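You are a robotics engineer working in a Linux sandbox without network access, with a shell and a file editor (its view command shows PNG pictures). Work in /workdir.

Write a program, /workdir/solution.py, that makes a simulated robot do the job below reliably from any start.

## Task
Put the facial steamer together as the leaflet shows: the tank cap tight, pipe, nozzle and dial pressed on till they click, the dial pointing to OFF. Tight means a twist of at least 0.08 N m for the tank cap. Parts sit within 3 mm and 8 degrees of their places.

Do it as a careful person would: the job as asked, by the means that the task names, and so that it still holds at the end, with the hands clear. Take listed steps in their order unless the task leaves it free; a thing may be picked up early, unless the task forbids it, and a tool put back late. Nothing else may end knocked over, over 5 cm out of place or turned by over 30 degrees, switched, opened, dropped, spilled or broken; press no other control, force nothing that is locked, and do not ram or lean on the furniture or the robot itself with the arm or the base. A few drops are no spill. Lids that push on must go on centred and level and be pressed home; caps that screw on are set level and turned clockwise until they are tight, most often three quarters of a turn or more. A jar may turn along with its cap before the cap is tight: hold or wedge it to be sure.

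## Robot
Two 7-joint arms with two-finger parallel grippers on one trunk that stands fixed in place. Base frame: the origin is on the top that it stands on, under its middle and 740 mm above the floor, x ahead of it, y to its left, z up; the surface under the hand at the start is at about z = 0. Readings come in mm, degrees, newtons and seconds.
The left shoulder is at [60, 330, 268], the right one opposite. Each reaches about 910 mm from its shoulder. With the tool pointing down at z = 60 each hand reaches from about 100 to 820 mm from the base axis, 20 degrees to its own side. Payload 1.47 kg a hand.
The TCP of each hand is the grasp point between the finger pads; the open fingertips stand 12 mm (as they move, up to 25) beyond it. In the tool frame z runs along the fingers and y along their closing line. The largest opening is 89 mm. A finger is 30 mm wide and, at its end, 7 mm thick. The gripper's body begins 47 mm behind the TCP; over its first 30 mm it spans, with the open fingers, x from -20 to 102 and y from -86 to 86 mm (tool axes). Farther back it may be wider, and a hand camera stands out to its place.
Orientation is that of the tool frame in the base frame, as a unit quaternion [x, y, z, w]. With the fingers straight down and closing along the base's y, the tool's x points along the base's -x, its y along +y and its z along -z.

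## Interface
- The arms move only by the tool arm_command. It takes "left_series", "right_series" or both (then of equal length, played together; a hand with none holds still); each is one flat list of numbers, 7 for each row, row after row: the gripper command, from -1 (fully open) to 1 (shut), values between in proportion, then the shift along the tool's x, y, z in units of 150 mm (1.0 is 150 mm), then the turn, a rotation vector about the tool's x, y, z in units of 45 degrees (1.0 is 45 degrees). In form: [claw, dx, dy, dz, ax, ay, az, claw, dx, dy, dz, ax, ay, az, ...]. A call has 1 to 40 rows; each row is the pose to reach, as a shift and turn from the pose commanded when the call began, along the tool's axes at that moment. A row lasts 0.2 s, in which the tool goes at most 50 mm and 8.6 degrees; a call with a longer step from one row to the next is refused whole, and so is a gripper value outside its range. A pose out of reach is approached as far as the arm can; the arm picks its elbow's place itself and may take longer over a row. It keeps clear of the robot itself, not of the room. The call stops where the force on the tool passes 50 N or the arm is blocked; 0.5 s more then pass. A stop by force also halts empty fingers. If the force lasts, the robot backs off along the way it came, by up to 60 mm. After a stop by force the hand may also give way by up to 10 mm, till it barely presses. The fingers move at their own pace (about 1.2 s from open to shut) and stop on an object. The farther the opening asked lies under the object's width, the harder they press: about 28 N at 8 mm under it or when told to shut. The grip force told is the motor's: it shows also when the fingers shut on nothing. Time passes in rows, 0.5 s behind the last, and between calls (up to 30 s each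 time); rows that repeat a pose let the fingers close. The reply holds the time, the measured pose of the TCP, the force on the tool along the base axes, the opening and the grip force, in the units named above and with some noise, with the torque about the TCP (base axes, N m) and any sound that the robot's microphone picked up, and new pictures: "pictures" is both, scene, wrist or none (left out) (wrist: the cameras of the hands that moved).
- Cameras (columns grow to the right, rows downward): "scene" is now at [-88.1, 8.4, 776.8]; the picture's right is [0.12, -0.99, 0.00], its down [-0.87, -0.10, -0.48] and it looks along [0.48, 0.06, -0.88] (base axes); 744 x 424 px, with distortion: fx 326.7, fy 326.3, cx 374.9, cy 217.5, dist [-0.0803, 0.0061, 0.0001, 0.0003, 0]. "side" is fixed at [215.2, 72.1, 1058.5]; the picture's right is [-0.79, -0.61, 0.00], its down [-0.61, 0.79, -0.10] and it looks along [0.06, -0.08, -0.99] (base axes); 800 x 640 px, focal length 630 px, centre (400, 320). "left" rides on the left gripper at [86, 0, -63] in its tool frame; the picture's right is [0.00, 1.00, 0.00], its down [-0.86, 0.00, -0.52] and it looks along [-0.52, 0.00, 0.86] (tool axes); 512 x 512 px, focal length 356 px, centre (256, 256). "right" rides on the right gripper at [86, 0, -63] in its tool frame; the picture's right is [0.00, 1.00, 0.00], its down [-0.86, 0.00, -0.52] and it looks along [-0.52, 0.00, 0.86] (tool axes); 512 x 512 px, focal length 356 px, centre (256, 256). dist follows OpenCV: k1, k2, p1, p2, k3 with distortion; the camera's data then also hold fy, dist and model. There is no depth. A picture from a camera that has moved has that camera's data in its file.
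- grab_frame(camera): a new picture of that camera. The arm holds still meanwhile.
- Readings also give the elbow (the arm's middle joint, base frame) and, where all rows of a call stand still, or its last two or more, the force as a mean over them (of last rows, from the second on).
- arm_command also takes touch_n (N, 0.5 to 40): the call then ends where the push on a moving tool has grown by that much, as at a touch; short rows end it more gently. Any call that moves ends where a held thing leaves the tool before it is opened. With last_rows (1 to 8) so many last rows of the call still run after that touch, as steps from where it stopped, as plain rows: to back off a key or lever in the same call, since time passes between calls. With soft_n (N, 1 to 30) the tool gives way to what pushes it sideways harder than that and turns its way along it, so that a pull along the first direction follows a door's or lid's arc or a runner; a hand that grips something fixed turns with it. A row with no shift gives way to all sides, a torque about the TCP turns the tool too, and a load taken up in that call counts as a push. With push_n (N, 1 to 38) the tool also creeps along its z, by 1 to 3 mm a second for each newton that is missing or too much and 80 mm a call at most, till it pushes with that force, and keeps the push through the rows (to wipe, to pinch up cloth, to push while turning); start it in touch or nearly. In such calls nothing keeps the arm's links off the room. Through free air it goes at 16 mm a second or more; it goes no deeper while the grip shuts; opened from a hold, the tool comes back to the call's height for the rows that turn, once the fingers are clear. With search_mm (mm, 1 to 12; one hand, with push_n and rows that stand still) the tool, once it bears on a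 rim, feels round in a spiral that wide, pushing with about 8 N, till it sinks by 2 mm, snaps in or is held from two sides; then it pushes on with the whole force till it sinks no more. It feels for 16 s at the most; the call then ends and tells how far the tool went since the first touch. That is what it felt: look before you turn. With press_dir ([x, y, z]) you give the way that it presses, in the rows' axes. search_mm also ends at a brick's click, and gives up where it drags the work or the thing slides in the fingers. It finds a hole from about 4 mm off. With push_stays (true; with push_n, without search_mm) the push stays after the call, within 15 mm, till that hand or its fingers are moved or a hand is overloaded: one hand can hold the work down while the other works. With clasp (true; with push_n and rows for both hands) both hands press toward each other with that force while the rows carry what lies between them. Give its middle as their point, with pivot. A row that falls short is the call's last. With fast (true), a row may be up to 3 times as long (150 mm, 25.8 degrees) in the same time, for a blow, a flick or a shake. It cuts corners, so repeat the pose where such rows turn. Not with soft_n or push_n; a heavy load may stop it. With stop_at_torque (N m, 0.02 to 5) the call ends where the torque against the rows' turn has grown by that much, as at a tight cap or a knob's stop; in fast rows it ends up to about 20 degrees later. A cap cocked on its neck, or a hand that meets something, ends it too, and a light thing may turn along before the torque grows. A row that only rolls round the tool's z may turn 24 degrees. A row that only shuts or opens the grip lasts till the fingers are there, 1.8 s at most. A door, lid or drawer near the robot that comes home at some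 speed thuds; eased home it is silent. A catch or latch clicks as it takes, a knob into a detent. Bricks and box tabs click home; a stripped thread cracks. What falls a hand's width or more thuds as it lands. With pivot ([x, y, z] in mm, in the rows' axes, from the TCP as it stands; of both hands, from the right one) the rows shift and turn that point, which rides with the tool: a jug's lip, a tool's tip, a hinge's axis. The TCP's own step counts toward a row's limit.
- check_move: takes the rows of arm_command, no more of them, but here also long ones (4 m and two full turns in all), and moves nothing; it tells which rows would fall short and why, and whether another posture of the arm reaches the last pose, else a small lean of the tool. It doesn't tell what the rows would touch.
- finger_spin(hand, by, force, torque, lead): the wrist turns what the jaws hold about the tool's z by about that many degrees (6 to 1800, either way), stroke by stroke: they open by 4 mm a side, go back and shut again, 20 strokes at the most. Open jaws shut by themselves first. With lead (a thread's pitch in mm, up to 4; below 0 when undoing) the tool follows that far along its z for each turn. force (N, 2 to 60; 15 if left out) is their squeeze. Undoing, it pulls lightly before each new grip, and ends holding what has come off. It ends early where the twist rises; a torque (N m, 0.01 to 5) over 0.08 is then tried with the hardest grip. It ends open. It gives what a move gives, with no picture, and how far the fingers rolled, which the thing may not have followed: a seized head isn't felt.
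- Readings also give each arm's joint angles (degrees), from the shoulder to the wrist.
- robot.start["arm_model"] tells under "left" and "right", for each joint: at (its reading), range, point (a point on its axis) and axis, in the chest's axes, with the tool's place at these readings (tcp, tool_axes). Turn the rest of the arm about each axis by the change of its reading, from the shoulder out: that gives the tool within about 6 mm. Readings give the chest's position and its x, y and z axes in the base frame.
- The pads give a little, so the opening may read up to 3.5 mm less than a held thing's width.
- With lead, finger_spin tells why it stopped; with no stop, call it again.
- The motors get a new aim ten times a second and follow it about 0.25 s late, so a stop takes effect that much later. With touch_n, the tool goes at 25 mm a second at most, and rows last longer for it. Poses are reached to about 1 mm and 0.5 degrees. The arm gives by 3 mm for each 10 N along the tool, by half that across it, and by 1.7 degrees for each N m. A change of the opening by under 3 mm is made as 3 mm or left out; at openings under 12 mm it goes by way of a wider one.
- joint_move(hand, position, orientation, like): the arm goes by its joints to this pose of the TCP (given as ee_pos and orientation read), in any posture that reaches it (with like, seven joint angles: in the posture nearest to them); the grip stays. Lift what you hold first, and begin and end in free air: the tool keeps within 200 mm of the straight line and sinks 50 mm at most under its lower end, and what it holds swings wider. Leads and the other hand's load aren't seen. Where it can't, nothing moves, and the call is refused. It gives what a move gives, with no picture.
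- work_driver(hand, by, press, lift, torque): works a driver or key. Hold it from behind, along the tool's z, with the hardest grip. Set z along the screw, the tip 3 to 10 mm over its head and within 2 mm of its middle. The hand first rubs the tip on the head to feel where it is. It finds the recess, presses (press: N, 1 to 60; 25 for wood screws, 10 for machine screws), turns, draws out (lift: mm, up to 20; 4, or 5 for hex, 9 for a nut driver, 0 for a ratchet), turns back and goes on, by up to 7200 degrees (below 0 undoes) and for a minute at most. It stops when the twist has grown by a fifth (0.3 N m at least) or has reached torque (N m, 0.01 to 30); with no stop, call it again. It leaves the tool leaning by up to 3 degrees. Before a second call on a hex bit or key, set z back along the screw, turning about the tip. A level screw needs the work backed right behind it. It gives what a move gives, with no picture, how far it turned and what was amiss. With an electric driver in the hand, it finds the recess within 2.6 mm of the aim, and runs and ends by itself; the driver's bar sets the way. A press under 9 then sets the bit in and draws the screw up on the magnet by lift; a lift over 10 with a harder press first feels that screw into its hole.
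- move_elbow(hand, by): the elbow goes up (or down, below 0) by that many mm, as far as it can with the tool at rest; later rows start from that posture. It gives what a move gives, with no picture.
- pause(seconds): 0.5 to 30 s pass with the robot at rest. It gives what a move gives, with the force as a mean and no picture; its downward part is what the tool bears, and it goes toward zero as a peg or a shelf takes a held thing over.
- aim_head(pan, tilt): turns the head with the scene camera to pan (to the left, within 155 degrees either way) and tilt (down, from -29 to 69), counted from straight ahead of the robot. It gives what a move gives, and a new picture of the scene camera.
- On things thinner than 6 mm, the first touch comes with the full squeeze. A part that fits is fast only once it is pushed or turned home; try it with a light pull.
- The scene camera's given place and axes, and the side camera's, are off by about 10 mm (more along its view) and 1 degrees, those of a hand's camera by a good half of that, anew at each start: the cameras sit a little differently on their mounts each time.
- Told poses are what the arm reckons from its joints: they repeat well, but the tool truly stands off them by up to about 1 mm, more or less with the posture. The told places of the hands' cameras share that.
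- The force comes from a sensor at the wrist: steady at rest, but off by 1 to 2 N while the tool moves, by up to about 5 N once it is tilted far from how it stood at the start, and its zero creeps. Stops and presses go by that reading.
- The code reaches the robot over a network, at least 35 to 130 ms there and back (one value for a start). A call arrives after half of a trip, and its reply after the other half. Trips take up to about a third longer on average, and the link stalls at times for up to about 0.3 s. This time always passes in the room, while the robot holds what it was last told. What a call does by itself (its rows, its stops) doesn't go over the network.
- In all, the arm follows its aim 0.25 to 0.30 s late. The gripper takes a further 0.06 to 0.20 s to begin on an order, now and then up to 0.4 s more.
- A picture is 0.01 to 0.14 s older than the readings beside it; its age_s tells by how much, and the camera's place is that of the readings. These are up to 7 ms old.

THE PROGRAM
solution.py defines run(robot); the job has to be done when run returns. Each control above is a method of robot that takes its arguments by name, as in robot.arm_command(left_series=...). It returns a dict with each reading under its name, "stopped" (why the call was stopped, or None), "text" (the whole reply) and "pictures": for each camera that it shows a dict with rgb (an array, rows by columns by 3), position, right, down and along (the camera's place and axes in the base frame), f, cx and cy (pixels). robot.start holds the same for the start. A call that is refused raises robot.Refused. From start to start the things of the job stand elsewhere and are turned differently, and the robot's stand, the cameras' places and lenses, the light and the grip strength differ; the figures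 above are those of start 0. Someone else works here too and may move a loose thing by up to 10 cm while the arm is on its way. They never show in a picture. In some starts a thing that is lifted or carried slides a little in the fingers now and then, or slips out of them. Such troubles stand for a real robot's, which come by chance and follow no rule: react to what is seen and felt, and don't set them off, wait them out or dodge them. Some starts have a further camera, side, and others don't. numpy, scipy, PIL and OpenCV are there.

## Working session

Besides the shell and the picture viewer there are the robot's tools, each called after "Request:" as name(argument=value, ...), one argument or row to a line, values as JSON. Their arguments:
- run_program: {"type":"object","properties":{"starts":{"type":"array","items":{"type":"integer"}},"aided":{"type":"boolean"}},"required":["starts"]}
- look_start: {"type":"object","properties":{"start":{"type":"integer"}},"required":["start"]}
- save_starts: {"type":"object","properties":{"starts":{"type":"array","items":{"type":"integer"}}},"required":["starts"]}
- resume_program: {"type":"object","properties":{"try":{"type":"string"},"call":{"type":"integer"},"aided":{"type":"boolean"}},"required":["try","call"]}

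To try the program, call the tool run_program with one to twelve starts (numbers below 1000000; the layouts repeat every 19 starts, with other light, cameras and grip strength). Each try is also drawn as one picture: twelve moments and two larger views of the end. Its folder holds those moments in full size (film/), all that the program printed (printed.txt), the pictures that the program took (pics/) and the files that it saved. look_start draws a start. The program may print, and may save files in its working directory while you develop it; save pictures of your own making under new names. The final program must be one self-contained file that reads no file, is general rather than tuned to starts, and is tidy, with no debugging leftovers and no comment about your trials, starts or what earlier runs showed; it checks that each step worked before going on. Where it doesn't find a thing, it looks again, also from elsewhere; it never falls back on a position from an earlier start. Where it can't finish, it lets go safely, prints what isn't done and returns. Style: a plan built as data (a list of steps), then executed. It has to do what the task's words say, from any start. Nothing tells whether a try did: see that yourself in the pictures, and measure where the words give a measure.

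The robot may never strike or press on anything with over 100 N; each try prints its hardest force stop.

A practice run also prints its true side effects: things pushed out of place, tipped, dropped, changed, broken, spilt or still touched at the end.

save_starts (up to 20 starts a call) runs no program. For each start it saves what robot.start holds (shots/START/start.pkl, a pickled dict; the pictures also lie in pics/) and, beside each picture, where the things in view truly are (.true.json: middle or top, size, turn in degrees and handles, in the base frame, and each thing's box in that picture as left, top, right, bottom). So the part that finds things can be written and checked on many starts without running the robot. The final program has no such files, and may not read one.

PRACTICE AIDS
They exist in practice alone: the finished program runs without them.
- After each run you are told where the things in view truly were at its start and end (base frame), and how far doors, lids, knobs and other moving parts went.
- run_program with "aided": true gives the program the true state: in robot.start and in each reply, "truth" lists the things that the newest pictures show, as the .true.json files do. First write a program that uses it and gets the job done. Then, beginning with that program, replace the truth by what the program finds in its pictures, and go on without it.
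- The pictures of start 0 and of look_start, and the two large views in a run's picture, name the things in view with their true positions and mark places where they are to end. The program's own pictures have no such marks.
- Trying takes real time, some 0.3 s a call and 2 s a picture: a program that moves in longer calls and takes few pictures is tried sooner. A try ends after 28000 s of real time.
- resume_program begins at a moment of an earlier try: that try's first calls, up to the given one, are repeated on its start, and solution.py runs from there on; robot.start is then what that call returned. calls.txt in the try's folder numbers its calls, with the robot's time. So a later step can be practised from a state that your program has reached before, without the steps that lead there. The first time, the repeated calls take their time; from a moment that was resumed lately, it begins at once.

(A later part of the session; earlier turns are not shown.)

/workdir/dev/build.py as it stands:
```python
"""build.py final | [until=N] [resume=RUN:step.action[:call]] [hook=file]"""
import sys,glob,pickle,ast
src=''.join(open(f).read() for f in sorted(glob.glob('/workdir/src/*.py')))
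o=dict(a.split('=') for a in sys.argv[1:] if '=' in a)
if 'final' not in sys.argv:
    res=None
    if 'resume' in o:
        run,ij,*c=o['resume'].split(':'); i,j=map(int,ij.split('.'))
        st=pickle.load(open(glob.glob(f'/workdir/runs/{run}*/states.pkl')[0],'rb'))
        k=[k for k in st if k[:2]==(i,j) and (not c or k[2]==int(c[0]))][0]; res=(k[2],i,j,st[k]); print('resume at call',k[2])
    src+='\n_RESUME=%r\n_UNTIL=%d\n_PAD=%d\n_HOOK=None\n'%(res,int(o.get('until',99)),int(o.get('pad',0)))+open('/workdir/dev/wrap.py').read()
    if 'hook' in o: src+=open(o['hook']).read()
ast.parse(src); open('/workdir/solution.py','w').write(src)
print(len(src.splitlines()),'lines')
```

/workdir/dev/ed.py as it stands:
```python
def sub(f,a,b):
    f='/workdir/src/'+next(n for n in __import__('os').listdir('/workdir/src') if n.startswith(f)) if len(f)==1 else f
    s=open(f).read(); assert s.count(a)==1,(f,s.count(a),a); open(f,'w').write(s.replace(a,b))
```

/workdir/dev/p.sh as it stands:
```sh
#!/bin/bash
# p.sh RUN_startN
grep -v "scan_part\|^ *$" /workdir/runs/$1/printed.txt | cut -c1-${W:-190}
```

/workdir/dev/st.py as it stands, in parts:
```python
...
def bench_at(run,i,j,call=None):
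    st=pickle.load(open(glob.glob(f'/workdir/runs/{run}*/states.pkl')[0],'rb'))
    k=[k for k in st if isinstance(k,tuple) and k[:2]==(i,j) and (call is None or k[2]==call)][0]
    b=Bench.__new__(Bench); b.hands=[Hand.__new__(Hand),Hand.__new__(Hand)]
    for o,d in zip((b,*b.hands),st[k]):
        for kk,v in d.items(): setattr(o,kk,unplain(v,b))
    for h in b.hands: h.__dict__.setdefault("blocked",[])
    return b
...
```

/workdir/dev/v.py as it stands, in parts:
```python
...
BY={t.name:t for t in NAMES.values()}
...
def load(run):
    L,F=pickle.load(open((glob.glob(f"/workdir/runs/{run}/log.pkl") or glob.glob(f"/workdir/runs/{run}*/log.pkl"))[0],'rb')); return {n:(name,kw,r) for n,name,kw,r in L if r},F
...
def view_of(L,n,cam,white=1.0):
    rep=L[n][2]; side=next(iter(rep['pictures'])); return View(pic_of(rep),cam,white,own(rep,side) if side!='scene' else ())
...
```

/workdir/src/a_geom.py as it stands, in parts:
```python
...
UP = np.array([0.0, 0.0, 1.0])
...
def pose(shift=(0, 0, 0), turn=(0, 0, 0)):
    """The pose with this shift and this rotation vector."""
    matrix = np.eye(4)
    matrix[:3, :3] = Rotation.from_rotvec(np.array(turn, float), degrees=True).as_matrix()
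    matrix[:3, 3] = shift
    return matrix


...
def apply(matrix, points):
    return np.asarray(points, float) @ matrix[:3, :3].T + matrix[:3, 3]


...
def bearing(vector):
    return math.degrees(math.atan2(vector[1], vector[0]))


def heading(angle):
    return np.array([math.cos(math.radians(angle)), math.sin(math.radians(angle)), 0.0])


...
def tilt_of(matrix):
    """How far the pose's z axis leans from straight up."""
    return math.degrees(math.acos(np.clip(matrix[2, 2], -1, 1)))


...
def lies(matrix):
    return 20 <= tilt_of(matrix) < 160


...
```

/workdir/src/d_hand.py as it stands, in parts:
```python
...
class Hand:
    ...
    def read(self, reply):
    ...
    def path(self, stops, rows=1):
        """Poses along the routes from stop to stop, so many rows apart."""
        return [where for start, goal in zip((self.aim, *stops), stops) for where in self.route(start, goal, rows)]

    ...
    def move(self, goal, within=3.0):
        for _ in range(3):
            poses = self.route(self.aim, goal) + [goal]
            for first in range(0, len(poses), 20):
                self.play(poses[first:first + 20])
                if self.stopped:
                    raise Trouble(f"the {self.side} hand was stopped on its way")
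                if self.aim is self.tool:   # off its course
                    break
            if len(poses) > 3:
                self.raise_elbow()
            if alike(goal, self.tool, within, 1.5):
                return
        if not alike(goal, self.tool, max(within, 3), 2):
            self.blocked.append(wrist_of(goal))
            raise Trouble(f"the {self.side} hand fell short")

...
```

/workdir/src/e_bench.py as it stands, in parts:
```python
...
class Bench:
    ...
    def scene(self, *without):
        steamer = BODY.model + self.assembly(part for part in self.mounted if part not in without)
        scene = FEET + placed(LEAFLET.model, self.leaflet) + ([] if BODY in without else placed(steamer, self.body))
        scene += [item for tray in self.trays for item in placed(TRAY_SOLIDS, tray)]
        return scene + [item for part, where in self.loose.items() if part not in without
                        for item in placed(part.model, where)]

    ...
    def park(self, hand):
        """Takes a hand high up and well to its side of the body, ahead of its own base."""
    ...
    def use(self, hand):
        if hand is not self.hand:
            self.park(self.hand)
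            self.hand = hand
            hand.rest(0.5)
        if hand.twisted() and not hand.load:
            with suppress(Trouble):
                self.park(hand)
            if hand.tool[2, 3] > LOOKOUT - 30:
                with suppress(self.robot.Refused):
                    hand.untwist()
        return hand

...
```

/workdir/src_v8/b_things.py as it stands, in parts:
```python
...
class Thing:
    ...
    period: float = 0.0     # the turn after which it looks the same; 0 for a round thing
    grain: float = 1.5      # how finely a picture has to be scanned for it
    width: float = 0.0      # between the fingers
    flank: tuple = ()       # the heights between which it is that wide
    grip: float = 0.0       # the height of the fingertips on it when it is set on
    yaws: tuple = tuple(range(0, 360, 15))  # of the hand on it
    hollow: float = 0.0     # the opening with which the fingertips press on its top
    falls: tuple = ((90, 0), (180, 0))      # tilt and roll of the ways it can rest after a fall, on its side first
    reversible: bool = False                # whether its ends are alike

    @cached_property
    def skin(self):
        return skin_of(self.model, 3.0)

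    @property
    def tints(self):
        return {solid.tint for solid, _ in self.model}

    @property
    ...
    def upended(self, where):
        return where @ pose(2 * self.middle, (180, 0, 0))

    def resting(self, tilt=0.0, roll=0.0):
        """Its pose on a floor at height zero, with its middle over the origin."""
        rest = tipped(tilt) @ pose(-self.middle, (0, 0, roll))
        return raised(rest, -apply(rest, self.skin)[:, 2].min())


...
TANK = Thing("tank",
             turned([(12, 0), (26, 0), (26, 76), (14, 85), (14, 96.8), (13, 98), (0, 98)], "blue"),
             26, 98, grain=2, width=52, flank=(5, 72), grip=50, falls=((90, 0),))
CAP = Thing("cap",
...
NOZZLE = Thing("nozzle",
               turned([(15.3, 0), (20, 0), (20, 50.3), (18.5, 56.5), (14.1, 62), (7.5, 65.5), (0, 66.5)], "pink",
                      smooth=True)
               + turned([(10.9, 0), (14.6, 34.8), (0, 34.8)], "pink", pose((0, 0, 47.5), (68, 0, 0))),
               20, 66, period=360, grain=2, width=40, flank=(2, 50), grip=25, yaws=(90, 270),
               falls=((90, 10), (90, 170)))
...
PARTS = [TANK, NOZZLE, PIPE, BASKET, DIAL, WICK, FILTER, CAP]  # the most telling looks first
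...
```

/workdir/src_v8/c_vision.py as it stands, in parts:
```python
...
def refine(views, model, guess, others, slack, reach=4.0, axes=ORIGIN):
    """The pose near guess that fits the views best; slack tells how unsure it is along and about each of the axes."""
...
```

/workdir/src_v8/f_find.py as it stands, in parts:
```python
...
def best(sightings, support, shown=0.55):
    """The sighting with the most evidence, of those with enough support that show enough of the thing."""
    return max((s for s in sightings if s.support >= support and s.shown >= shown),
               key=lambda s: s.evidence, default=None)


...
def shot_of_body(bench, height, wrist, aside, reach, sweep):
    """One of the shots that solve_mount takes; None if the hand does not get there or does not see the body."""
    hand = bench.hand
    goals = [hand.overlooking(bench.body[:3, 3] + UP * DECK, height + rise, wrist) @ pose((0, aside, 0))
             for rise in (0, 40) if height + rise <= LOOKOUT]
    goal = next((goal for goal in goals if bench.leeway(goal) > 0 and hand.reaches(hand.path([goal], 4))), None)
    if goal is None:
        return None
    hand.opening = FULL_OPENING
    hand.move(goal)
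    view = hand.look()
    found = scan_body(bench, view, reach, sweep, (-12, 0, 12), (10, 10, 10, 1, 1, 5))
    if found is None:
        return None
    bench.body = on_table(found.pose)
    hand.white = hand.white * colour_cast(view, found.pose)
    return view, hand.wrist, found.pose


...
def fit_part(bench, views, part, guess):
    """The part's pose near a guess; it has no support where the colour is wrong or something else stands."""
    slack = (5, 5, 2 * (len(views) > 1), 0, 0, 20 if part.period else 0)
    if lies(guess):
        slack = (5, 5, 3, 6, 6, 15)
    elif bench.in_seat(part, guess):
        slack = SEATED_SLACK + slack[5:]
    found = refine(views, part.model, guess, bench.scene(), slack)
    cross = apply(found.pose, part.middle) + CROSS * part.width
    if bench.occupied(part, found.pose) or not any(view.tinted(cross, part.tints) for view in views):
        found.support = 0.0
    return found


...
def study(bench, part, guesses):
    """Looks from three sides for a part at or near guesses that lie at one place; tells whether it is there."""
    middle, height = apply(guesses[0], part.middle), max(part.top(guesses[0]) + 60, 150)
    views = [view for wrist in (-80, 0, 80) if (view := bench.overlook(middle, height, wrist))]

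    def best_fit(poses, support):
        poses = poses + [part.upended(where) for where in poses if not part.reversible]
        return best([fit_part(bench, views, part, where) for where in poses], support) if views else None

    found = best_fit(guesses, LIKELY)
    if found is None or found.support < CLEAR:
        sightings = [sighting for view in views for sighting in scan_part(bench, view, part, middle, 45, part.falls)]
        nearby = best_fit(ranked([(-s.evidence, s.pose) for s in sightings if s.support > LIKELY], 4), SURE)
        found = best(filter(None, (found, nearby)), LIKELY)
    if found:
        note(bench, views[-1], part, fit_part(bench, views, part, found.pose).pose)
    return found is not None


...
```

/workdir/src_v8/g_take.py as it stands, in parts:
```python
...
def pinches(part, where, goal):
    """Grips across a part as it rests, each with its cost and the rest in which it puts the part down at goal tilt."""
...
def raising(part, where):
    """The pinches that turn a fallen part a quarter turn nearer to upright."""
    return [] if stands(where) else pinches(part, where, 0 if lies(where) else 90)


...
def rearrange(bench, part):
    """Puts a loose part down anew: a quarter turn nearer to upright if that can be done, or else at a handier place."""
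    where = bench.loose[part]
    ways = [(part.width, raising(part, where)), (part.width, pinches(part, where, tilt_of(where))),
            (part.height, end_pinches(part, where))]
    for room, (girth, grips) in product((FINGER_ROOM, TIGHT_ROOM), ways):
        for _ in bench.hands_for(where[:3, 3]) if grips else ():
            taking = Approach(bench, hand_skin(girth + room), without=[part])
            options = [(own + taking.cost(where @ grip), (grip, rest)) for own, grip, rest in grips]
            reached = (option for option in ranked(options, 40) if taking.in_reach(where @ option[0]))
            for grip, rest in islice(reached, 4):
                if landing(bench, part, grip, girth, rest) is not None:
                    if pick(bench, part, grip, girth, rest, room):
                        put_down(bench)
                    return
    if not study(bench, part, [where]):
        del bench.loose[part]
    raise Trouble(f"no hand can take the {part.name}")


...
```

```bash
cd /workdir && cat > /tmp/t5.py <<'E'
import pickle,glob,os,numpy as np,collections
UPTO='f'
exec(open('/workdir/dev/v.py').read())
S=collections.defaultdict(list)
for d in sorted(glob.glob('/workdir/runs/0[345]*_start*')):
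    if not os.path.exists(d+'/log.pkl'): continue
    try: L,F=pickle.load(open(d+'/log.pkl','rb'))
    except Exception as e: continue
    for f in F:
        if f[1] in BY and f[10] and f[2]!=['held'] and BY[f[1]] in PARTS:
            p=BY[f[1]]; t=f[10]
            who='>'.join(f[2])
            err=np.linalg.norm(apply(f[7],p.middle)-t['centre'])
            if 'see_held' in who: key='held'
            elif 'track' in who and 'scan_part' not in who: key='track'
            elif len(f[3])>1: key='study'
            else: continue
            ok=err<(12 if p is NOZZLE else 4) and abs(t['tilt']-tilt_of(f[7]))<12
            if f[9]>.5 or key=='held': S[p.name,key,'lies' if 20<t['tilt']<160 else 'flip' if t['tilt']>160 else 'stands',ok].append(f[8])
for k in sorted(S):
    v=np.array(S[k]); print(k,len(v),np.percentile(v,[0,5,25,50,75,95,100]).round(2).tolist())
E
python /tmp/t5.py
```

```text
('basket', 'held', 'lies', False) 3 [0.25, 0.25, 0.26, 0.27, 0.27, 0.28, 0.28]
('basket', 'held', 'lies', True) 5 [0.25, 0.25, 0.25, 0.32, 0.75, 0.84, 0.86]
('basket', 'held', 'stands', np.False_) 12 [0.28, 0.29, 0.34, 0.39, 0.4, 0.43, 0.43]
('basket', 'held', 'stands', True) 104 [0.72, 0.79, 0.83, 0.87, 0.9, 0.93, 0.95]
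('basket', 'study', 'lies', np.False_) 19 [0.15, 0.19, 0.22, 0.29, 0.32, 0.38, 0.4]
('basket', 'study', 'lies', True) 8 [0.85, 0.86, 0.92, 0.96, 0.97, 0.97, 0.98]
('basket', 'study', 'stands', np.False_) 125 [0.13, 0.17, 0.21, 0.23, 0.24, 0.33, 0.38]
('basket', 'study', 'stands', True) 103 [0.88, 0.88, 0.91, 0.92, 0.92, 0.93, 0.93]
('basket', 'track', 'lies', True) 5 [0.94, 0.94, 0.94, 0.95, 0.96, 0.97, 0.98]
('basket', 'track', 'stands', np.False_) 5 [0.05, 0.05, 0.06, 0.07, 0.1, 0.11, 0.12]
('basket', 'track', 'stands', True) 340 [0.67, 0.76, 0.87, 0.93, 0.96, 0.98, 1.0]
('cap', 'held', 'stands', True) 105 [0.74, 0.8, 0.86, 0.88, 0.92, 0.95, 0.97]
('cap', 'study', 'stands', False) 16 [0.39, 0.4, 0.59, 0.66, 0.79, 0.86, 0.86]
('cap', 'study', 'stands', True) 8 [0.85, 0.86, 0.86, 0.9, 0.9, 0.9, 0.9]
('cap', 'track', 'stands', np.False_) 2 [0.76, 0.76, 0.78, 0.8, 0.82, 0.84, 0.84]
('cap', 'track', 'stands', True) 520 [0.26, 0.78, 0.83, 0.86, 0.89, 0.93, 0.96]
('dial', 'held', 'flip', True) 1 [0.8, 0.8, 0.8, 0.8, 0.8, 0.8, 0.8]
('dial', 'held', 'lies', True) 1 [0.69, 0.69, 0.69, 0.69, 0.69, 0.69, 0.69]
('dial', 'held', 'stands', np.False_) 4 [0.35, 0.36, 0.41, 0.46, 0.49, 0.5, 0.5]
('dial', 'held', 'stands', True) 114 [0.58, 0.6, 0.7, 0.76, 0.82, 0.87, 0.91]
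('dial', 'study', 'flip', False) 4 [0.62, 0.63, 0.64, 0.74, 0.84, 0.84, 0.84]
('dial', 'study', 'flip', True) 3 [0.9, 0.9, 0.9, 0.9, 0.9, 0.9, 0.9]
('dial', 'study', 'lies', False) 38 [0.01, 0.01, 0.05, 0.44, 0.5, 0.53, 0.67]
('dial', 'study', 'lies', True) 24 [0.56, 0.62, 0.85, 0.92, 0.93, 0.94, 0.94]
('dial', 'study', 'stands', False) 14 [0.8, 0.81, 0.85, 0.87, 0.88, 0.89, 0.9]
('dial', 'study', 'stands', True) 18 [0.87, 0.87, 0.89, 0.9, 0.91, 0.93, 0.93]
('dial', 'track', 'flip', True) 2 [0.93, 0.93, 0.93, 0.94, 0.94, 0.94, 0.94]
('dial', 'track', 'lies', True) 2 [0.85, 0.85, 0.85, 0.86, 0.86, 0.87, 0.87]
('dial', 'track', 'stands', True) 643 [0.69, 0.84, 0.9, 0.93, 0.95, 0.97, 0.98]
('filter', 'held', 'flip', np.False_) 7 [0.71, 0.75, 0.82, 0.83, 0.91, 0.94, 0.95]
('filter', 'held', 'flip', True) 3 [0.84, 0.85, 0.86, 0.87, 0.9, 0.92, 0.93]
('filter', 'held', 'lies', np.False_) 39 [0.22, 0.26, 0.39, 0.44, 0.47, 0.66, 0.89]
('filter', 'held', 'lies', True) 51 [0.24, 0.31, 0.39, 0.42, 0.67, 0.87, 0.94]
('filter', 'held', 'stands', np.False_) 73 [0.28, 0.48, 0.79, 0.87, 0.92, 0.96, 0.96]
('filter', 'held', 'stands', True) 57 [0.58, 0.72, 0.82, 0.86, 0.91, 0.95, 0.96]
('filter', 'study', 'flip', False) 10 [0.85, 0.85, 0.86, 0.9, 0.95, 0.96, 0.96]
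('filter', 'study', 'flip', True) 12 [0.86, 0.86, 0.86, 0.86, 0.89, 0.93, 0.93]
('filter', 'study', 'lies', np.False_) 243 [0.0, 0.08, 0.21, 0.27, 0.33, 0.55, 0.7]
('filter', 'study', 'lies', True) 128 [0.47, 0.55, 0.69, 0.82, 0.84, 0.92, 0.97]
('filter', 'study', 'stands', np.False_) 21 [0.18, 0.21, 0.31, 0.44, 0.71, 0.76, 0.76]
('filter', 'study', 'stands', True) 3 [0.44, 0.49, 0.71, 0.98, 0.98, 0.98, 0.98]
('filter', 'track', 'flip', False) 7 [0.03, 0.3, 0.94, 0.97, 0.97, 0.98, 0.98]
('filter', 'track', 'flip', True) 12 [0.9, 0.91, 0.92, 0.93, 0.94, 0.96, 0.96]
('filter', 'track', 'lies', np.False_) 6 [0.2, 0.31, 0.64, 0.68, 0.71, 0.74, 0.75]
('filter', 'track', 'lies', True) 58 [0.44, 0.59, 0.76, 0.83, 0.93, 0.96, 0.97]
('filter', 'track', 'stands', True) 174 [0.72, 0.79, 0.86, 0.91, 0.94, 0.95, 0.98]
('nozzle', 'held', 'lies', False) 14 [0.18, 0.24, 0.29, 0.31, 0.37, 0.38, 0.39]
('nozzle', 'held', 'lies', True) 29 [0.53, 0.53, 0.59, 0.68, 0.73, 0.8, 0.87]
('nozzle', 'held', 'stands', np.False_) 30 [0.25, 0.26, 0.33, 0.38, 0.47, 0.54, 0.55]
('nozzle', 'held', 'stands', True) 258 [0.29, 0.5, 0.56, 0.59, 0.63, 0.71, 0.85]
('nozzle', 'study', 'lies', np.False_) 13 [0.06, 0.07, 0.12, 0.15, 0.25, 0.37, 0.41]
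('nozzle', 'study', 'lies', True) 43 [0.15, 0.26, 0.29, 0.77, 0.85, 0.87, 0.88]
('nozzle', 'study', 'stands', False) 17 [0.03, 0.03, 0.05, 0.07, 0.2, 0.43, 0.46]
('nozzle', 'study', 'stands', True) 13 [0.46, 0.51, 0.65, 0.84, 0.92, 0.95, 0.95]
('nozzle', 'track', 'lies', np.False_) 1 [0.06, 0.06, 0.06, 0.06, 0.06, 0.06, 0.06]
('nozzle', 'track', 'lies', True) 12 [0.81, 0.83, 0.87, 0.92, 0.96, 0.97, 0.98]
('nozzle', 'track', 'stands', np.False_) 2 [0.08, 0.08, 0.09, 0.1, 0.11, 0.11, 0.11]
('nozzle', 'track', 'stands', True) 557 [0.47, 0.82, 0.9, 0.92, 0.95, 0.98, 1.0]
('pipe', 'held', 'lies', True) 2 [0.77, 0.77, 0.77, 0.78, 0.79, 0.79, 0.79]
('pipe', 'held', 'stands', True) 108 [0.61, 0.71, 0.79, 0.82, 0.85, 0.88, 0.92]
('pipe', 'study', 'lies', np.False_) 2 [0.4, 0.4, 0.41, 0.41, 0.42, 0.42, 0.42]
('pipe', 'study', 'lies', True) 15 [0.57, 0.58, 0.59, 0.87, 0.88, 0.89, 0.89]
('pipe', 'study', 'stands', False) 38 [0.25, 0.4, 0.45, 0.63, 0.68, 0.71, 0.71]
('pipe', 'study', 'stands', True) 42 [0.43, 0.69, 0.72, 0.83, 0.88, 0.91, 0.91]
('pipe', 'track', 'lies', True) 3 [0.76, 0.77, 0.82, 0.87, 0.9, 0.92, 0.93]
('pipe', 'track', 'stands', False) 4 [0.7, 0.7, 0.72, 0.73, 0.73, 0.73, 0.73]
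('pipe', 'track', 'stands', True) 168 [0.69, 0.74, 0.79, 0.82, 0.86, 0.92, 0.96]
('tank', 'held', 'lies', True) 2 [0.77, 0.78, 0.81, 0.85, 0.88, 0.91, 0.92]
('tank', 'held', 'stands', np.False_) 3 [0.24, 0.25, 0.28, 0.32, 0.33, 0.33, 0.33]
('tank', 'held', 'stands', True) 143 [0.22, 0.47, 0.61, 0.67, 0.7, 0.75, 0.76]
('tank', 'study', 'lies', np.False_) 61 [0.03, 0.05, 0.13, 0.22, 0.28, 0.46, 0.63]
('tank', 'study', 'lies', True) 31 [0.3, 0.31, 0.39, 0.5, 0.68, 0.73, 0.77]
('tank', 'study', 'stands', False) 8 [0.31, 0.31, 0.31, 0.33, 0.34, 0.35, 0.35]
('tank', 'study', 'stands', True) 15 [0.74, 0.74, 0.76, 0.77, 0.79, 0.79, 0.79]
('tank', 'track', 'lies', True) 8 [0.57, 0.59, 0.78, 0.83, 0.86, 0.88, 0.89]
('tank', 'track', 'stands', np.False_) 3 [0.03, 0.03, 0.03, 0.03, 0.03, 0.03, 0.03]
('tank', 'track', 'stands', True) 323 [0.55, 0.68, 0.74, 0.79, 0.82, 0.86, 0.92]
('wick', 'held', 'stands', True) 105 [0.74, 0.77, 0.85, 0.89, 0.92, 0.95, 0.97]
('wick', 'study', 'stands', np.False_) 9 [0.25, 0.28, 0.35, 0.4, 0.45, 0.46, 0.46]
('wick', 'study', 'stands', True) 3 [0.8, 0.8, 0.8, 0.8, 0.81, 0.82, 0.82]
('wick', 'track', 'stands', True) 426 [0.73, 0.9, 0.96, 0.97, 0.98, 0.99, 1.0]
```

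```bash
cd /workdir && cat > /tmp/t4.py <<'E'
UPTO='f'
exec(open('/workdir/dev/st.py').read())
L,F=load('052_start202')
b=bench_at('052_start202',4,0,157)
looks=sorted(n for n in L if L[n][2].get('pictures'))
def propped(part,where):
    middle,axis=apply(where,part.middle),heading(bearing(where[:,2])+90)
    return [pose(middle+UP*4,axis*angle)@pose(-middle)@where for angle in (-15,15)] if lies(where) else []
seen=set()
for f in F:
    if f[1]=='tank' and len(f[3])==3 and f[0] not in seen and f[0]>160:
        seen.add(f[0])
        t=f[10]; g=f[4]
        if np.linalg.norm(apply(g,TANK.middle)-t['centre'])>30: continue
        ns=[n for n in looks if n<=f[0]][-3:]
        views=[view_of(L,n,c,f[11]) for n,c in zip(ns,f[3])]
        print(f[0],ns,'guess t%.0f d%.1f'%(tilt_of(g),np.linalg.norm(apply(g,TANK.middle)-t['centre'])))
        for reach in (4,6,9):
          out=[]
          for w in [g]+propped(TANK,g):
            o=[]; t0=time.time()
            for k in range(2):
                r=refine(views,TANK.model,w,b.scene(),(5,5,3,6,6,15),reach if k==0 else 4); w=r.pose
                o.append('%.2f t%.0f d%.1f'%(r.support,tilt_of(w),np.linalg.norm(apply(w,TANK.middle)-t['centre'])))
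            o.append(str([round(refine([v],TANK.model,w,b.scene(),(5,5,3,6,6,15)).support,2) for v in views]))
            out.append(' '.join(o))
          print('   ',reach,*out,'%.1fs'%(time.time()-t0),sep=' | ')
E
python /tmp/t4.py
```

```text
174 [164, 169, 174] guess t96 d8.0
    | 4 | 0.46 t103 d2.3 0.54 t107 d1.2 [0.75, 0.63, 0.84] | 0.24 t81 d2.4 0.23 t80 d1.4 [0.35, 0.37, 0.24] | 0.54 t108 d1.4 0.65 t108 d1.6 [0.75, 0.63, 0.82] | 0.5s
    | 6 | 0.52 t106 d1.0 0.62 t108 d1.5 [0.75, 0.62, 0.82] | 0.23 t81 d1.0 0.22 t81 d0.9 [0.35, 0.37, 0.26] | 0.51 t108 d1.7 0.65 t108 d1.6 [0.75, 0.61, 0.83] | 0.5s
    | 9 | 0.53 t107 d1.2 0.64 t108 d1.6 [0.75, 0.58, 0.83] | 0.26 t88 d0.9 0.27 t89 d2.1 [0.47, 0.52, 0.25] | 0.52 t108 d1.4 0.65 t108 d1.6 [0.76, 0.59, 0.83] | 0.5s
193 [182, 188, 193] guess t99 d10.6
    | 4 | 0.31 t98 d6.8 0.38 t98 d4.4 [0.53, 0.66, 0.47] | 0.21 t82 d8.8 0.22 t82 d9.0 [0.11, 0.33, 0.3] | 0.34 t110 d4.7 0.50 t107 d0.6 [0.74, 0.59, 0.9] | 0.5s
    | 6 | 0.40 t99 d4.2 0.43 t105 d1.1 [0.77, 0.65, 0.9] | 0.26 t89 d7.8 0.31 t93 d6.3 [0.46, 0.6, 0.45] | 0.52 t107 d0.9 0.54 t108 d1.5 [0.76, 0.58, 0.9] | 0.5s
    | 9 | 0.51 t106 d1.2 0.54 t108 d1.6 [0.76, 0.58, 0.9] | 0.31 t93 d6.1 0.32 t94 d5.9 [0.49, 0.59, 0.46] | 0.52 t108 d1.9 0.58 t108 d1.5 [0.76, 0.59, 0.9] | 0.5s
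348 [338, 343, 348] guess t89 d4.9
    | 4 | 0.19 t87 d3.7 0.26 t89 d4.0 [0.4, 0.68, 0.33] | 0.20 t75 d5.4 0.23 t75 d5.5 [0.19, 0.3, 0.31] | 0.36 t104 d5.4 0.36 t104 d5.0 [0.47, 0.18, 0.14] | 0.5s
    | 6 | 0.27 t90 d4.1 0.29 t91 d3.1 [0.41, 0.68, 0.36] | 0.24 t76 d5.2 0.23 t76 d5.3 [0.17, 0.3, 0.3] | 0.36 t104 d5.4 0.36 t104 d5.0 [0.43, 0.18, 0.13] | 0.4s
    | 9 | 0.31 t98 d0.8 0.46 t105 d1.4 [0.75, 0.64, 0.86] | 0.24 t80 d3.8 0.24 t80 d4.4 [0.25, 0.36, 0.21] | 0.52 t108 d1.5 0.55 t108 d1.4 [0.76, 0.6, 0.84] | 0.5s
452 [442, 447, 452] guess t100 d12.0
    | 4 | 0.30 t97 d9.2 0.31 t98 d8.0 [0.41, 0.73, 0.24] | 0.21 t87 d10.6 0.26 t86 d10.7 [0.45, 0.21, 0.25] | 0.13 t112 d8.0 0.27 t107 d4.4 [0.77, 0.56, 0.47] | 0.5s
    | 6 | 0.31 t98 d8.0 0.34 t102 d4.8 [0.77, 0.72, 0.53] | 0.25 t87 d9.9 0.27 t86 d10.2 [0.44, 0.23, 0.25] | 0.48 t106 d1.6 0.53 t109 d2.2 [0.76, 0.62, 0.83] | 0.5s
    | 9 | 0.48 t105 d1.7 0.53 t108 d2.1 [0.77, 0.63, 0.84] | 0.25 t89 d7.9 0.24 t91 d8.1 [0.54, 0.27, 0.26] | 0.54 t109 d2.0 0.52 t109 d2.2 [0.77, 0.61, 0.83] | 0.5s
472 [461, 466, 472] guess t98 d12.4
    | 4 | 0.28 t95 d8.0 0.31 t97 d6.6 [0.49, 0.69, 0.48] | 0.18 t87 d9.3 0.28 t87 d9.1 [0.12, 0.39, 0.44] | 0.31 t113 d6.9 0.28 t110 d3.4 [0.74, 0.63, 0.94] | 0.5s
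    | 6 | 0.30 t96 d6.9 0.33 t98 d6.1 [0.51, 0.69, 0.49] | 0.23 t88 d9.5 0.27 t89 d8.9 [0.26, 0.49, 0.43] | 0.31 t110 d3.9 0.50 t108 d2.0 [0.75, 0.58, 0.9] | 0.4s
    | 9 | 0.36 t103 d1.2 0.50 t108 d2.0 [0.75, 0.58, 0.89] | 0.26 t90 d7.1 0.30 t93 d6.5 [0.47, 0.59, 0.44] | 0.52 t108 d1.9 0.50 t109 d2.0 [0.75, 0.58, 0.89] | 0.4s
550 [539, 545, 550] guess t100 d12.6
    | 4 | 0.25 t95 d11.7 0.28 t94 d10.6 [0.58, 0.26, 0.23] | 0.19 t87 d10.4 0.23 t87 d10.5 [0.45, 0.22, 0.3] | 0.16 t115 d10.4 0.17 t114 d10.8 [0.5, 0.18, 0.11] | 0.4s
    | 6 | 0.29 t97 d8.6 0.33 t100 d6.5 [0.78, 0.69, 0.35] | 0.24 t89 d9.6 0.24 t90 d9.1 [0.46, 0.24, 0.25] | 0.43 t108 d2.8 0.52 t108 d2.1 [0.77, 0.61, 0.83] | 0.5s
    | 9 | 0.39 t103 d2.7 0.54 t107 d1.7 [0.77, 0.6, 0.86] | 0.26 t88 d8.2 0.28 t90 d8.3 [0.55, 0.32, 0.33] | 0.52 t108 d1.7 0.62 t108 d1.8 [0.77, 0.6, 0.83] | 0.5s
631 [620, 625, 631] guess t89 d4.9
    | 4 | 0.23 t87 d3.6 0.28 t89 d3.6 [0.39, 0.69, 0.38] | 0.21 t75 d5.6 0.22 t75 d5.6 [0.2, 0.34, 0.31] | 0.34 t103 d5.2 0.37 t104 d4.3 [0.43, 0.64, 0.13] | 0.5s
    | 6 | 0.28 t89 d3.5 0.30 t91 d2.8 [0.43, 0.69, 0.37] | 0.23 t76 d5.2 0.22 t77 d5.0 [0.2, 0.35, 0.31] | 0.37 t104 d4.5 0.41 t105 d3.1 [0.46, 0.6, 0.89] | 0.5s
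    | 9 | 0.34 t97 d0.9 0.42 t103 d1.3 [0.76, 0.62, 0.88] | 0.24 t79 d4.5 0.24 t80 d4.7 [0.25, 0.35, 0.2] | 0.48 t107 d1.2 0.61 t108 d1.6 [0.77, 0.61, 0.87] | 0.5s
```

```bash
cd /workdir && cat > /tmp/e1.py <<'E'
exec(open('dev/ed.py').read())
sub('e','''            with suppress(Trouble):
                self.park(hand)
''','''            for _ in range(3):
                with suppress(Trouble):
                    self.park(hand)
''')
sub('b','''    reversible: bool = False                # whether its ends are alike
''','''    reversible: bool = False                # whether its ends are alike
    clarity: float = 1.0                    # how plain its edges are; less for a thing that can be seen through
''')
sub('b','''flank=(5, 72), grip=50, falls=((90, 0),))''','''flank=(5, 72), grip=50, falls=((90, 0),), clarity=0.85)''')
sub('b','''    def resting(self''','''    def lookalikes(self, where):
        """The poses that may be taken for this one: end for end, and with either end propped up on something."""
        middle, across = apply(where, self.middle), heading(bearing(where[:, 2]) + 90)
        poses = [where] if self.reversible else [where, self.upended(where)]
        return poses + [pose(middle + 4 * UP, across * angle) @ pose(-middle) @ level
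                        for level in poses if lies(level) for angle in (-15, 15)]

    def resting(self''')
sub('f','''    slack = (5, 5, 2 * (len(views) > 1), 0, 0, 20 if part.period else 0)
    if lies(guess):
        slack = (5, 5, 3, 6, 6, 15)
''','''    slack, reach = (5, 5, 2 * (len(views) > 1), 0, 0, 20 if part.period else 0), 4.0
    if lies(guess):
        slack, reach = (5, 5, 3, 6, 6, 15), 4 + part.height / 20 * (len(views) > 1)
''')
sub('f','''    found = refine(views, part.model, guess, bench.scene(), slack)
''','''    found = refine(views, part.model, guess, bench.scene(), slack, reach)
    found.support /= part.clarity
''')
sub('f','''        poses = poses + [part.upended(where) for where in poses if not part.reversible]
        return best([fit_part(bench, views, part, where) for where in poses], support) if views else None
''','''        rough = views and best([fit_part(bench, views, part, other) for where in poses
                                for other in part.lookalikes(where)], 0.7 * support)
        return best([fit_part(bench, views, part, rough.pose)], support) if rough else None
''')
sub('f','''fit_part(bench, views, part, found.pose).pose)
    return found is not None''','''found.pose)
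    return found is not None''')
sub('g','''    ways = [(part.width, raising(part, where)), (part.width, pinches(part, where, tilt_of(where))),
''','''    tilt = part.falls[0][0] if lies(where) else tilt_of(where)
    ways = [(part.width, raising(part, where)), (part.width, pinches(part, where, tilt)),
''')
E
python /tmp/e1.py && python dev/build.py pad=1 resume=052_start202:4.0:157 until=4; W=200 dev/p.sh 052_start208 | awk '/^36[0-9] /{f=1} f' | head -60
```

```text
resume at call 157
2320 lines
360 t582 r set_on>take>pick>come_over>fly>move>raise_elbow [ 260.5 -491.8  229.9] yaw-140 j7 -65 F[ 0.5 -0.1 -0.4] T[0.01, 0.07, -0.01] w53.2  
361 LOOK r set_on>take>pick>come_over>look [ 260.5 -491.8  230.1]
      fit nozzle track_round>track>fit_part 0.91/1.00 e50 at[ 261.3 -492.2    4. ] moved[-0.5 -0.2  0. ] err[0.3 0.1 0. ] -0.2
362 t584 r set_on>take>pick>come_over>lower>move [ 260.1 -492.5  229.9] yaw-141 j7 -64 F[ 0.3 -0.3 -0.2] T[0.05, 0.02, 0.0] w53.2  
363 t589 r set_on>take>pick>come_over>lower>feel [ 260.8 -492.1  118.4] yaw-141 j7 -63 F[ 0.3 -0.3 -0.1] T[0.05, 0.03, 0.0] w53.2  
364 LOOK r set_on>take>pick>come_over>look [ 260.9 -492.1  118.6]
      fit nozzle track_round>track>fit_part 0.94/1.00 e76 at[ 261.5 -492.2    4. ] moved[0.2 0.  0. ] err[0.5 0.1 0. ] 0.1
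365 t593 r set_on>take>pick>lower>feel [ 260.2 -492.    52.2] yaw-141 j7 -64 F[ 0.7 -0.1  0. ] T[0.01, 0.09, 0.0] w53.2  
366 t595 r set_on>take>pick>set_opening [ 260.5 -492.1   53.4] yaw-141 j7 -64 F[ 0.5 -0.2  0.1] T[0.06, 0.05, -0.01] w40.0  
367 t596 r set_on>take>pick>feel [ 261.2 -492.2   68.2] yaw-141 j7 -64 F[ 0.3 -0.3 -0.7] T[0.05, 0.03, -0.01] w40.0  
369 t598 r set_on>bring>fly>rise>move [ 261.1 -491.6  248.4] yaw-141 j7 -63 F[ 0.4 -0.2 -0.6] T[0.03, 0.04, 0.0] w40.0  
370 t599 r set_on>bring>fly>rise>move>raise_elbow [ 261.3 -491.7  248.3] yaw-141 j7 -70 F[ 0.3  0.  -0.9] T[0.01, 0.02, -0.01] w40.0  
371 t602 r set_on>bring>fly>move [ 238.5 -216.8  248.1] yaw-192 j7 8 F[ 0.3 -0.2 -0.9] T[0.03, 0.02, 0.0] w40.0  
372 t603 r set_on>bring>fly>move>raise_elbow [ 238.5 -216.9  248.6] yaw-192 j7 34 F[ 0.9 -0.2 -0.8] T[0.04, 0.11, 0.0] w40.0  
373 LOOK r set_on>bring>checked_view>look [ 238.5 -216.9  249. ]
      fit nozzle checked_view>see_held>fit 0.18/0.87 e-37 at[ 242.4 -217.7  199. ] moved[ 3.1 -0.9 -0.6] mid err[ 8.5 -1.6 18.5] TILT34/10
      fit nozzle see_held>best>fit 0.32/0.97 e-14 at[ 250.3 -218.5  175. ] moved[1.1 0.4 1.4] mid err[12.7 -1.6 -6.5] TILT34/17
      fit nozzle see_held>best>fit 0.38/0.97 e-4 at[ 251.3 -218.9  178.6] moved[ 2.5 -0.   2.8] mid err[12.3 -1.7 -3.4] TILT34/19
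      fit nozzle see_held>best>fit 0.31/1.00 e-16 at[ 256.  -220.2  168.3] moved[ 5.3 -1.   3.6] mid err[ 17.6  -3.2 -13.4] TILT34/18
      fit nozzle see_held>best>fit 0.30/1.00 e-18 at[ 240.8 -217.1  170.8] moved[ 1.5 -0.2  0.5] mid err[10.3 -1.7 -9.3] TILT34/4
      fit nozzle see_held>best>fit 0.29/1.00 e-20 at[ 252.5 -219.6  172.5] moved[ 3.  -0.6  1.1] mid err[15.1 -2.8 -8.9] TILT34/17
      held nozzle before mid err[11.2 -2.  19.6] TILT34/0 after mid err[11.2 -2.  -1.4] TILT34/0 SLIDE 21.0
      fit body set_on>bring>see_body 0.75/0.95 e178 at[ 226.1 -168.8    0. ] moved[-0.1  0.2  0. ] err[0.1 0.2 0. ] 0.7
374 t608 r set_on>bring>lower>move [ 239.  -216.2  252.1] yaw-192 j7 34 F[ 0.6 -0.1 -1. ] T[0.02, 0.05, 0.0] w40.0  
375 t608 r set_on>bring>lower>feel [ 239.  -216.2  252. ] yaw-192 j7 34 F[ 0.7 -0.4 -0.8] T[0.07, 0.07, 0.0] w40.0  
376 LOOK r set_on>bring>checked_view>look [ 239.  -216.2  252. ]
      fit nozzle checked_view>see_held>fit 0.31/0.96 e-15 at[ 248.7 -217.6  185. ] moved[ 8.9 -1.5  3.4] mid err[11.8 -1.9  0.8] TILT34/15
      fit nozzle see_held>best>fit 0.36/0.97 e-7 at[ 251.4 -218.1  181.3] moved[2.  0.1 3.2] mid err[12.6 -1.9 -3.6] TILT34/19
      fit nozzle see_held>best>fit 0.27/1.00 e-22 at[ 251.2 -218.3  176.7] moved[1.4 0.  0.8] mid err[13.1 -2.3 -8. ] TILT34/18
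      fit nozzle see_held>best>fit 0.27/1.00 e-23 at[ 252.8 -218.9  175.3] moved[ 2.6 -0.5  1.7] mid err[15.3 -3.  -9.1] TILT34/17
      fit nozzle see_held>best>fit 0.30/1.00 e-17 at[ 240.9 -216.3  173.3] moved[ 1.1 -0.1  0.7] mid err[11.2 -2.  -9.7] TILT34/2
      fit nozzle see_held>best>fit 0.37/1.00 e-6 at[ 257.9 -219.9  175.2] moved[ 6.9 -1.3  6. ] mid err[ 17.6  -3.4 -10.3] TILT34/22
      held nozzle before mid err[11.7 -2.3 -1.4] TILT34/0 after mid err[11.7 -2.3 -1.4] TILT34/0 
      fit body set_on>bring>see_body 0.82/0.88 e198 at[ 226.4 -169.     0.1] moved[ 0.3 -0.1  0.1] err[0.4 0.  0.1] 0.7
      fit stack set_on>bring>see_seat 0.60/0.62 e28 at[ 226.4 -169.     0.1] moved[-0.  0.  0.] 
377 t612 r set_on>bring>move [ 238.9 -216.1  246.6] yaw-192 j7 34 F[ 0.3 -0.1 -0.8] T[0.01, 0.03, 0.0] w40.0  
378 t615 r set_on>insert>feel [ 239.  -216.   239.5] yaw-192 j7 34 F[ 0.3  0.4 -0.1] T[-0.06, 0.04, 0.01] w40.0  ["stopped in row 7 (right hand): the force on the tool changed by as much as was asked;
379 t617 r set_on>insert>push [ 239.1 -216.1  239.2] yaw-192 j7 34 F[-0.4  0.2  5.2] T[0.01, 0.03, 0.0] w40.0 {'push_n': 6} 
380 t618 r set_on>insert>move [ 237.9 -215.7  241.3] yaw-192 j7 34 F[ 0.3 -0.1 -0.7] T[0.02, 0.02, 0.0] w40.0  
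381 t619 r set_on>insert>feel [ 238.4 -215.2  239.7] yaw-192 j7 34 F[ 1.  -0.3  0.2] T[0.05, 0.12, 0.0] w40.0  ["stopped in row 4 (right hand): the force on the tool changed by as much as was asked; t
382 t621 r set_on>insert>push [ 238.3 -215.5  239.4] yaw-192 j7 34 F[0.5 0.1 5. ] T[0.02, 0.08, 0.01] w40.0 {'push_n': 6} 
383 t622 r set_on>insert>move [ 238.4 -218.3  241.3] yaw-192 j7 35 F[ 0.6  0.3 -0.9] T[-0.05, 0.06, 0.0] w40.0  
384 t624 r set_on>insert>feel [ 238.7 -217.9  239.7] yaw-192 j7 35 F[ 0.5  0.1 -0.2] T[-0.02, 0.05, 0.0] w40.0  ["stopped in row 4 (right hand): the force on the tool changed by as much as was asked; 
385 t626 r set_on>insert>push [ 238.9 -217.6  239.4] yaw-192 j7 35 F[ 0.  -0.3  5.1] T[-0.01, 0.03, 0.01] w40.0 {'push_n': 6} 
386 t626 r set_on>insert>move [ 239.  -215.4  240.4] yaw-192 j7 34 F[ 0.1  0.  -0.8] T[0.0, -0.01, 0.0] w40.0  
387 t628 r set_on>insert>feel [ 239.7 -215.4  239.6] yaw-192 j7 34 F[ 0.6 -0.2  0. ] T[0.04, 0.05, 0.0] w40.0  ["stopped in row 4 (right hand): the force on the tool changed by as much as was asked; t
388 t630 r set_on>insert>push [ 239.9 -215.5  239.3] yaw-192 j7 34 F[ 0.2 -0.2  5.1] T[0.07, -0.02, 0.0] w40.0 {'push_n': 6} 
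389 t631 r set_on>insert>move [ 237.  -216.5  241.2] yaw-192 j7 34 F[ 0.6  0.  -1.1] T[0.0, 0.07, 0.0] w40.0  
390 t632 r set_on>insert>feel [ 237.4 -216.5  239.5] yaw-192 j7 34 F[ 0.5 -0.3 -0.1] T[0.05, 0.06, 0.0] w40.0  ["stopped in row 4 (right hand): the force on the tool changed by as much as was asked; t
391 t634 r set_on>insert>push [ 237.8 -216.5  239.2] yaw-192 j7 34 F[ 0.5 -0.2  5.2] T[0.07, 0.08, 0.0] w40.0 {'push_n': 6} 
392 t635 r set_on>insert>move [ 239.2 -217.2  241.6] yaw-192 j7 34 F[ 0.5  0.  -0.9] T[0.0, 0.05, 0.01] w40.0  
393 t637 r set_on>insert>feel [ 239.9 -217.   239.5] yaw-192 j7 34 F[ 0.7 -0.1  0.1] T[0.02, 0.09, 0.01] w40.0  ["stopped in row 4 (right hand): the force on the tool changed by as much as was asked; 
394 t639 r set_on>insert>push [ 239.6 -216.7  239.1] yaw-192 j7 34 F[ 0.3 -0.3  5.2] T[0.03, 0.01, 0.01] w40.0 {'push_n': 6} 
395 t640 r set_on>insert>move [ 237.9 -214.8  241.3] yaw-192 j7 34 F[ 0.4  0.1 -1. ] T[0.0, 0.03, 0.0] w40.0  
396 t641 r set_on>insert>feel [ 238.4 -214.4  239.4] yaw-192 j7 34 F[ 0.8  0.  -0.3] T[0.0, 0.1, 0.01] w40.0  ["stopped in row 4 (right hand): the force on the tool changed by as much as was asked; th
397 t643 r set_on>insert>push [ 238.8 -214.2  239. ] yaw-192 j7 34 F[0.6 0.1 5.2] T[0.07, 0.07, 0.01] w40.0 {'push_n': 6} 
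398 t644 r set_on>insert>move [ 237.3 -218.   240.9] yaw-192 j7 34 F[ 0.5 -0.1 -1.2] T[0.02, 0.06, 0.0] w40.0  
399 t646 r set_on>insert>feel [ 237.4 -217.9  239.2] yaw-192 j7 34 F[0.4 0.  0.1] T[0.01, 0.06, 0.01] w40.0  ["stopped in row 4 (right hand): the force on the tool changed by as much as was asked; the
400 t648 r set_on>insert>push [ 237.5 -217.5  238.9] yaw-192 j7 34 F[ 0.1 -0.4  5.3] T[0.06, 0.01, 0.0] w40.0 {'push_n': 6} 
401 t649 r set_on>insert>move [ 240.4 -215.2  241.2] yaw-192 j7 34 F[ 1.  -0.1 -1.4] T[0.03, 0.14, 0.01] w40.0  
```

Request:
resume_program(
  try="052_start202",
  call=157,
  aided=true,
)

```text
start 202: the program ran to its end; ended at 484 s after 126 calls; force stops 0; side effects: none; picture: runs/057_start202/film.png
truly, at the start (base frame, mm): steamer body middle [193.0, -178.0, 32.0], turned -83.0 degrees; charcoal filter middle [245.0, 57.0, 19.0], turned -90.0 degrees; water tank middle [235.0, 122.0, 53.0], turned -90.0 degrees; aroma basket middle [173.0, -409.0, 18.0], turned -90.0 degrees; aroma wick middle [243.0, -414.0, 23.0], turned -90.0 degrees; tank cap middle [175.0, -8.0, 13.0], turned -90.0 degrees; steam pipe middle [237.0, -569.0, 54.0], turned -90.0 degrees; swivel nozzle middle [230.0, -487.0, 41.0], turned -70.0 degrees; dial knob middle [245.0, -3.0, 13.0], turned -150.0 degrees; steamer leaflet middle [481.0, -194.0, 133.0], turned -96.0 degrees; honey stock carton middle [590.0, 175.0, 55.0], turned -91.0 degrees; right steamer tray middle [203.0, -494.0, 7.0], turned -90.0 degrees; left steamer tray middle [205.0, 77.0, 7.0], turned -90.0 degrees
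truly, at the end (base frame, mm): steamer body middle [195.0, -180.0, 32.0], turned -104.0 degrees; charcoal filter middle [226.0, -144.0, 60.0], turned -178.0 degrees; water tank middle [226.0, -144.0, 94.0], turned 6.0 degrees; aroma basket middle [173.0, -409.0, 18.0], turned -90.0 degrees; aroma wick middle [243.0, -414.0, 23.0], turned -90.0 degrees; tank cap middle [175.0, -8.0, 13.0], turned -90.0 degrees; steam pipe middle [237.0, -569.0, 54.0], turned -90.0 degrees; swivel nozzle middle [230.0, -487.0, 41.0], turned -70.0 degrees; dial knob middle [245.0, -3.0, 13.0], turned -150.0 degrees; steamer leaflet middle [481.0, -194.0, 133.0], turned -96.0 degrees; left steamer tray middle [205.0, 77.0, 7.0], turned -90.0 degrees; aloe stock carton middle [590.0, 415.0, 55.0], turned -88.0 degrees; honey stock carton middle [590.0, 175.0, 55.0], turned -91.0 degrees; right steamer tray middle [203.0, -494.0, 7.0], turned -90.0 degrees
                                                                                                                                                                                                                                                                                                                                                                                                                                                                                                                                                                                                                                                                                                                                                                                                                                                                                                                                                                                                                                                                                                                                                                                                                                                                                                                                                                                                                                                                                                       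                                                                                                                                                                                                                                                                                                                                                                                                                                                                                                                                                                                                                                                                                                                                                                                                                                                                                                                                                                                                                                                                                   
TROUBLES
```

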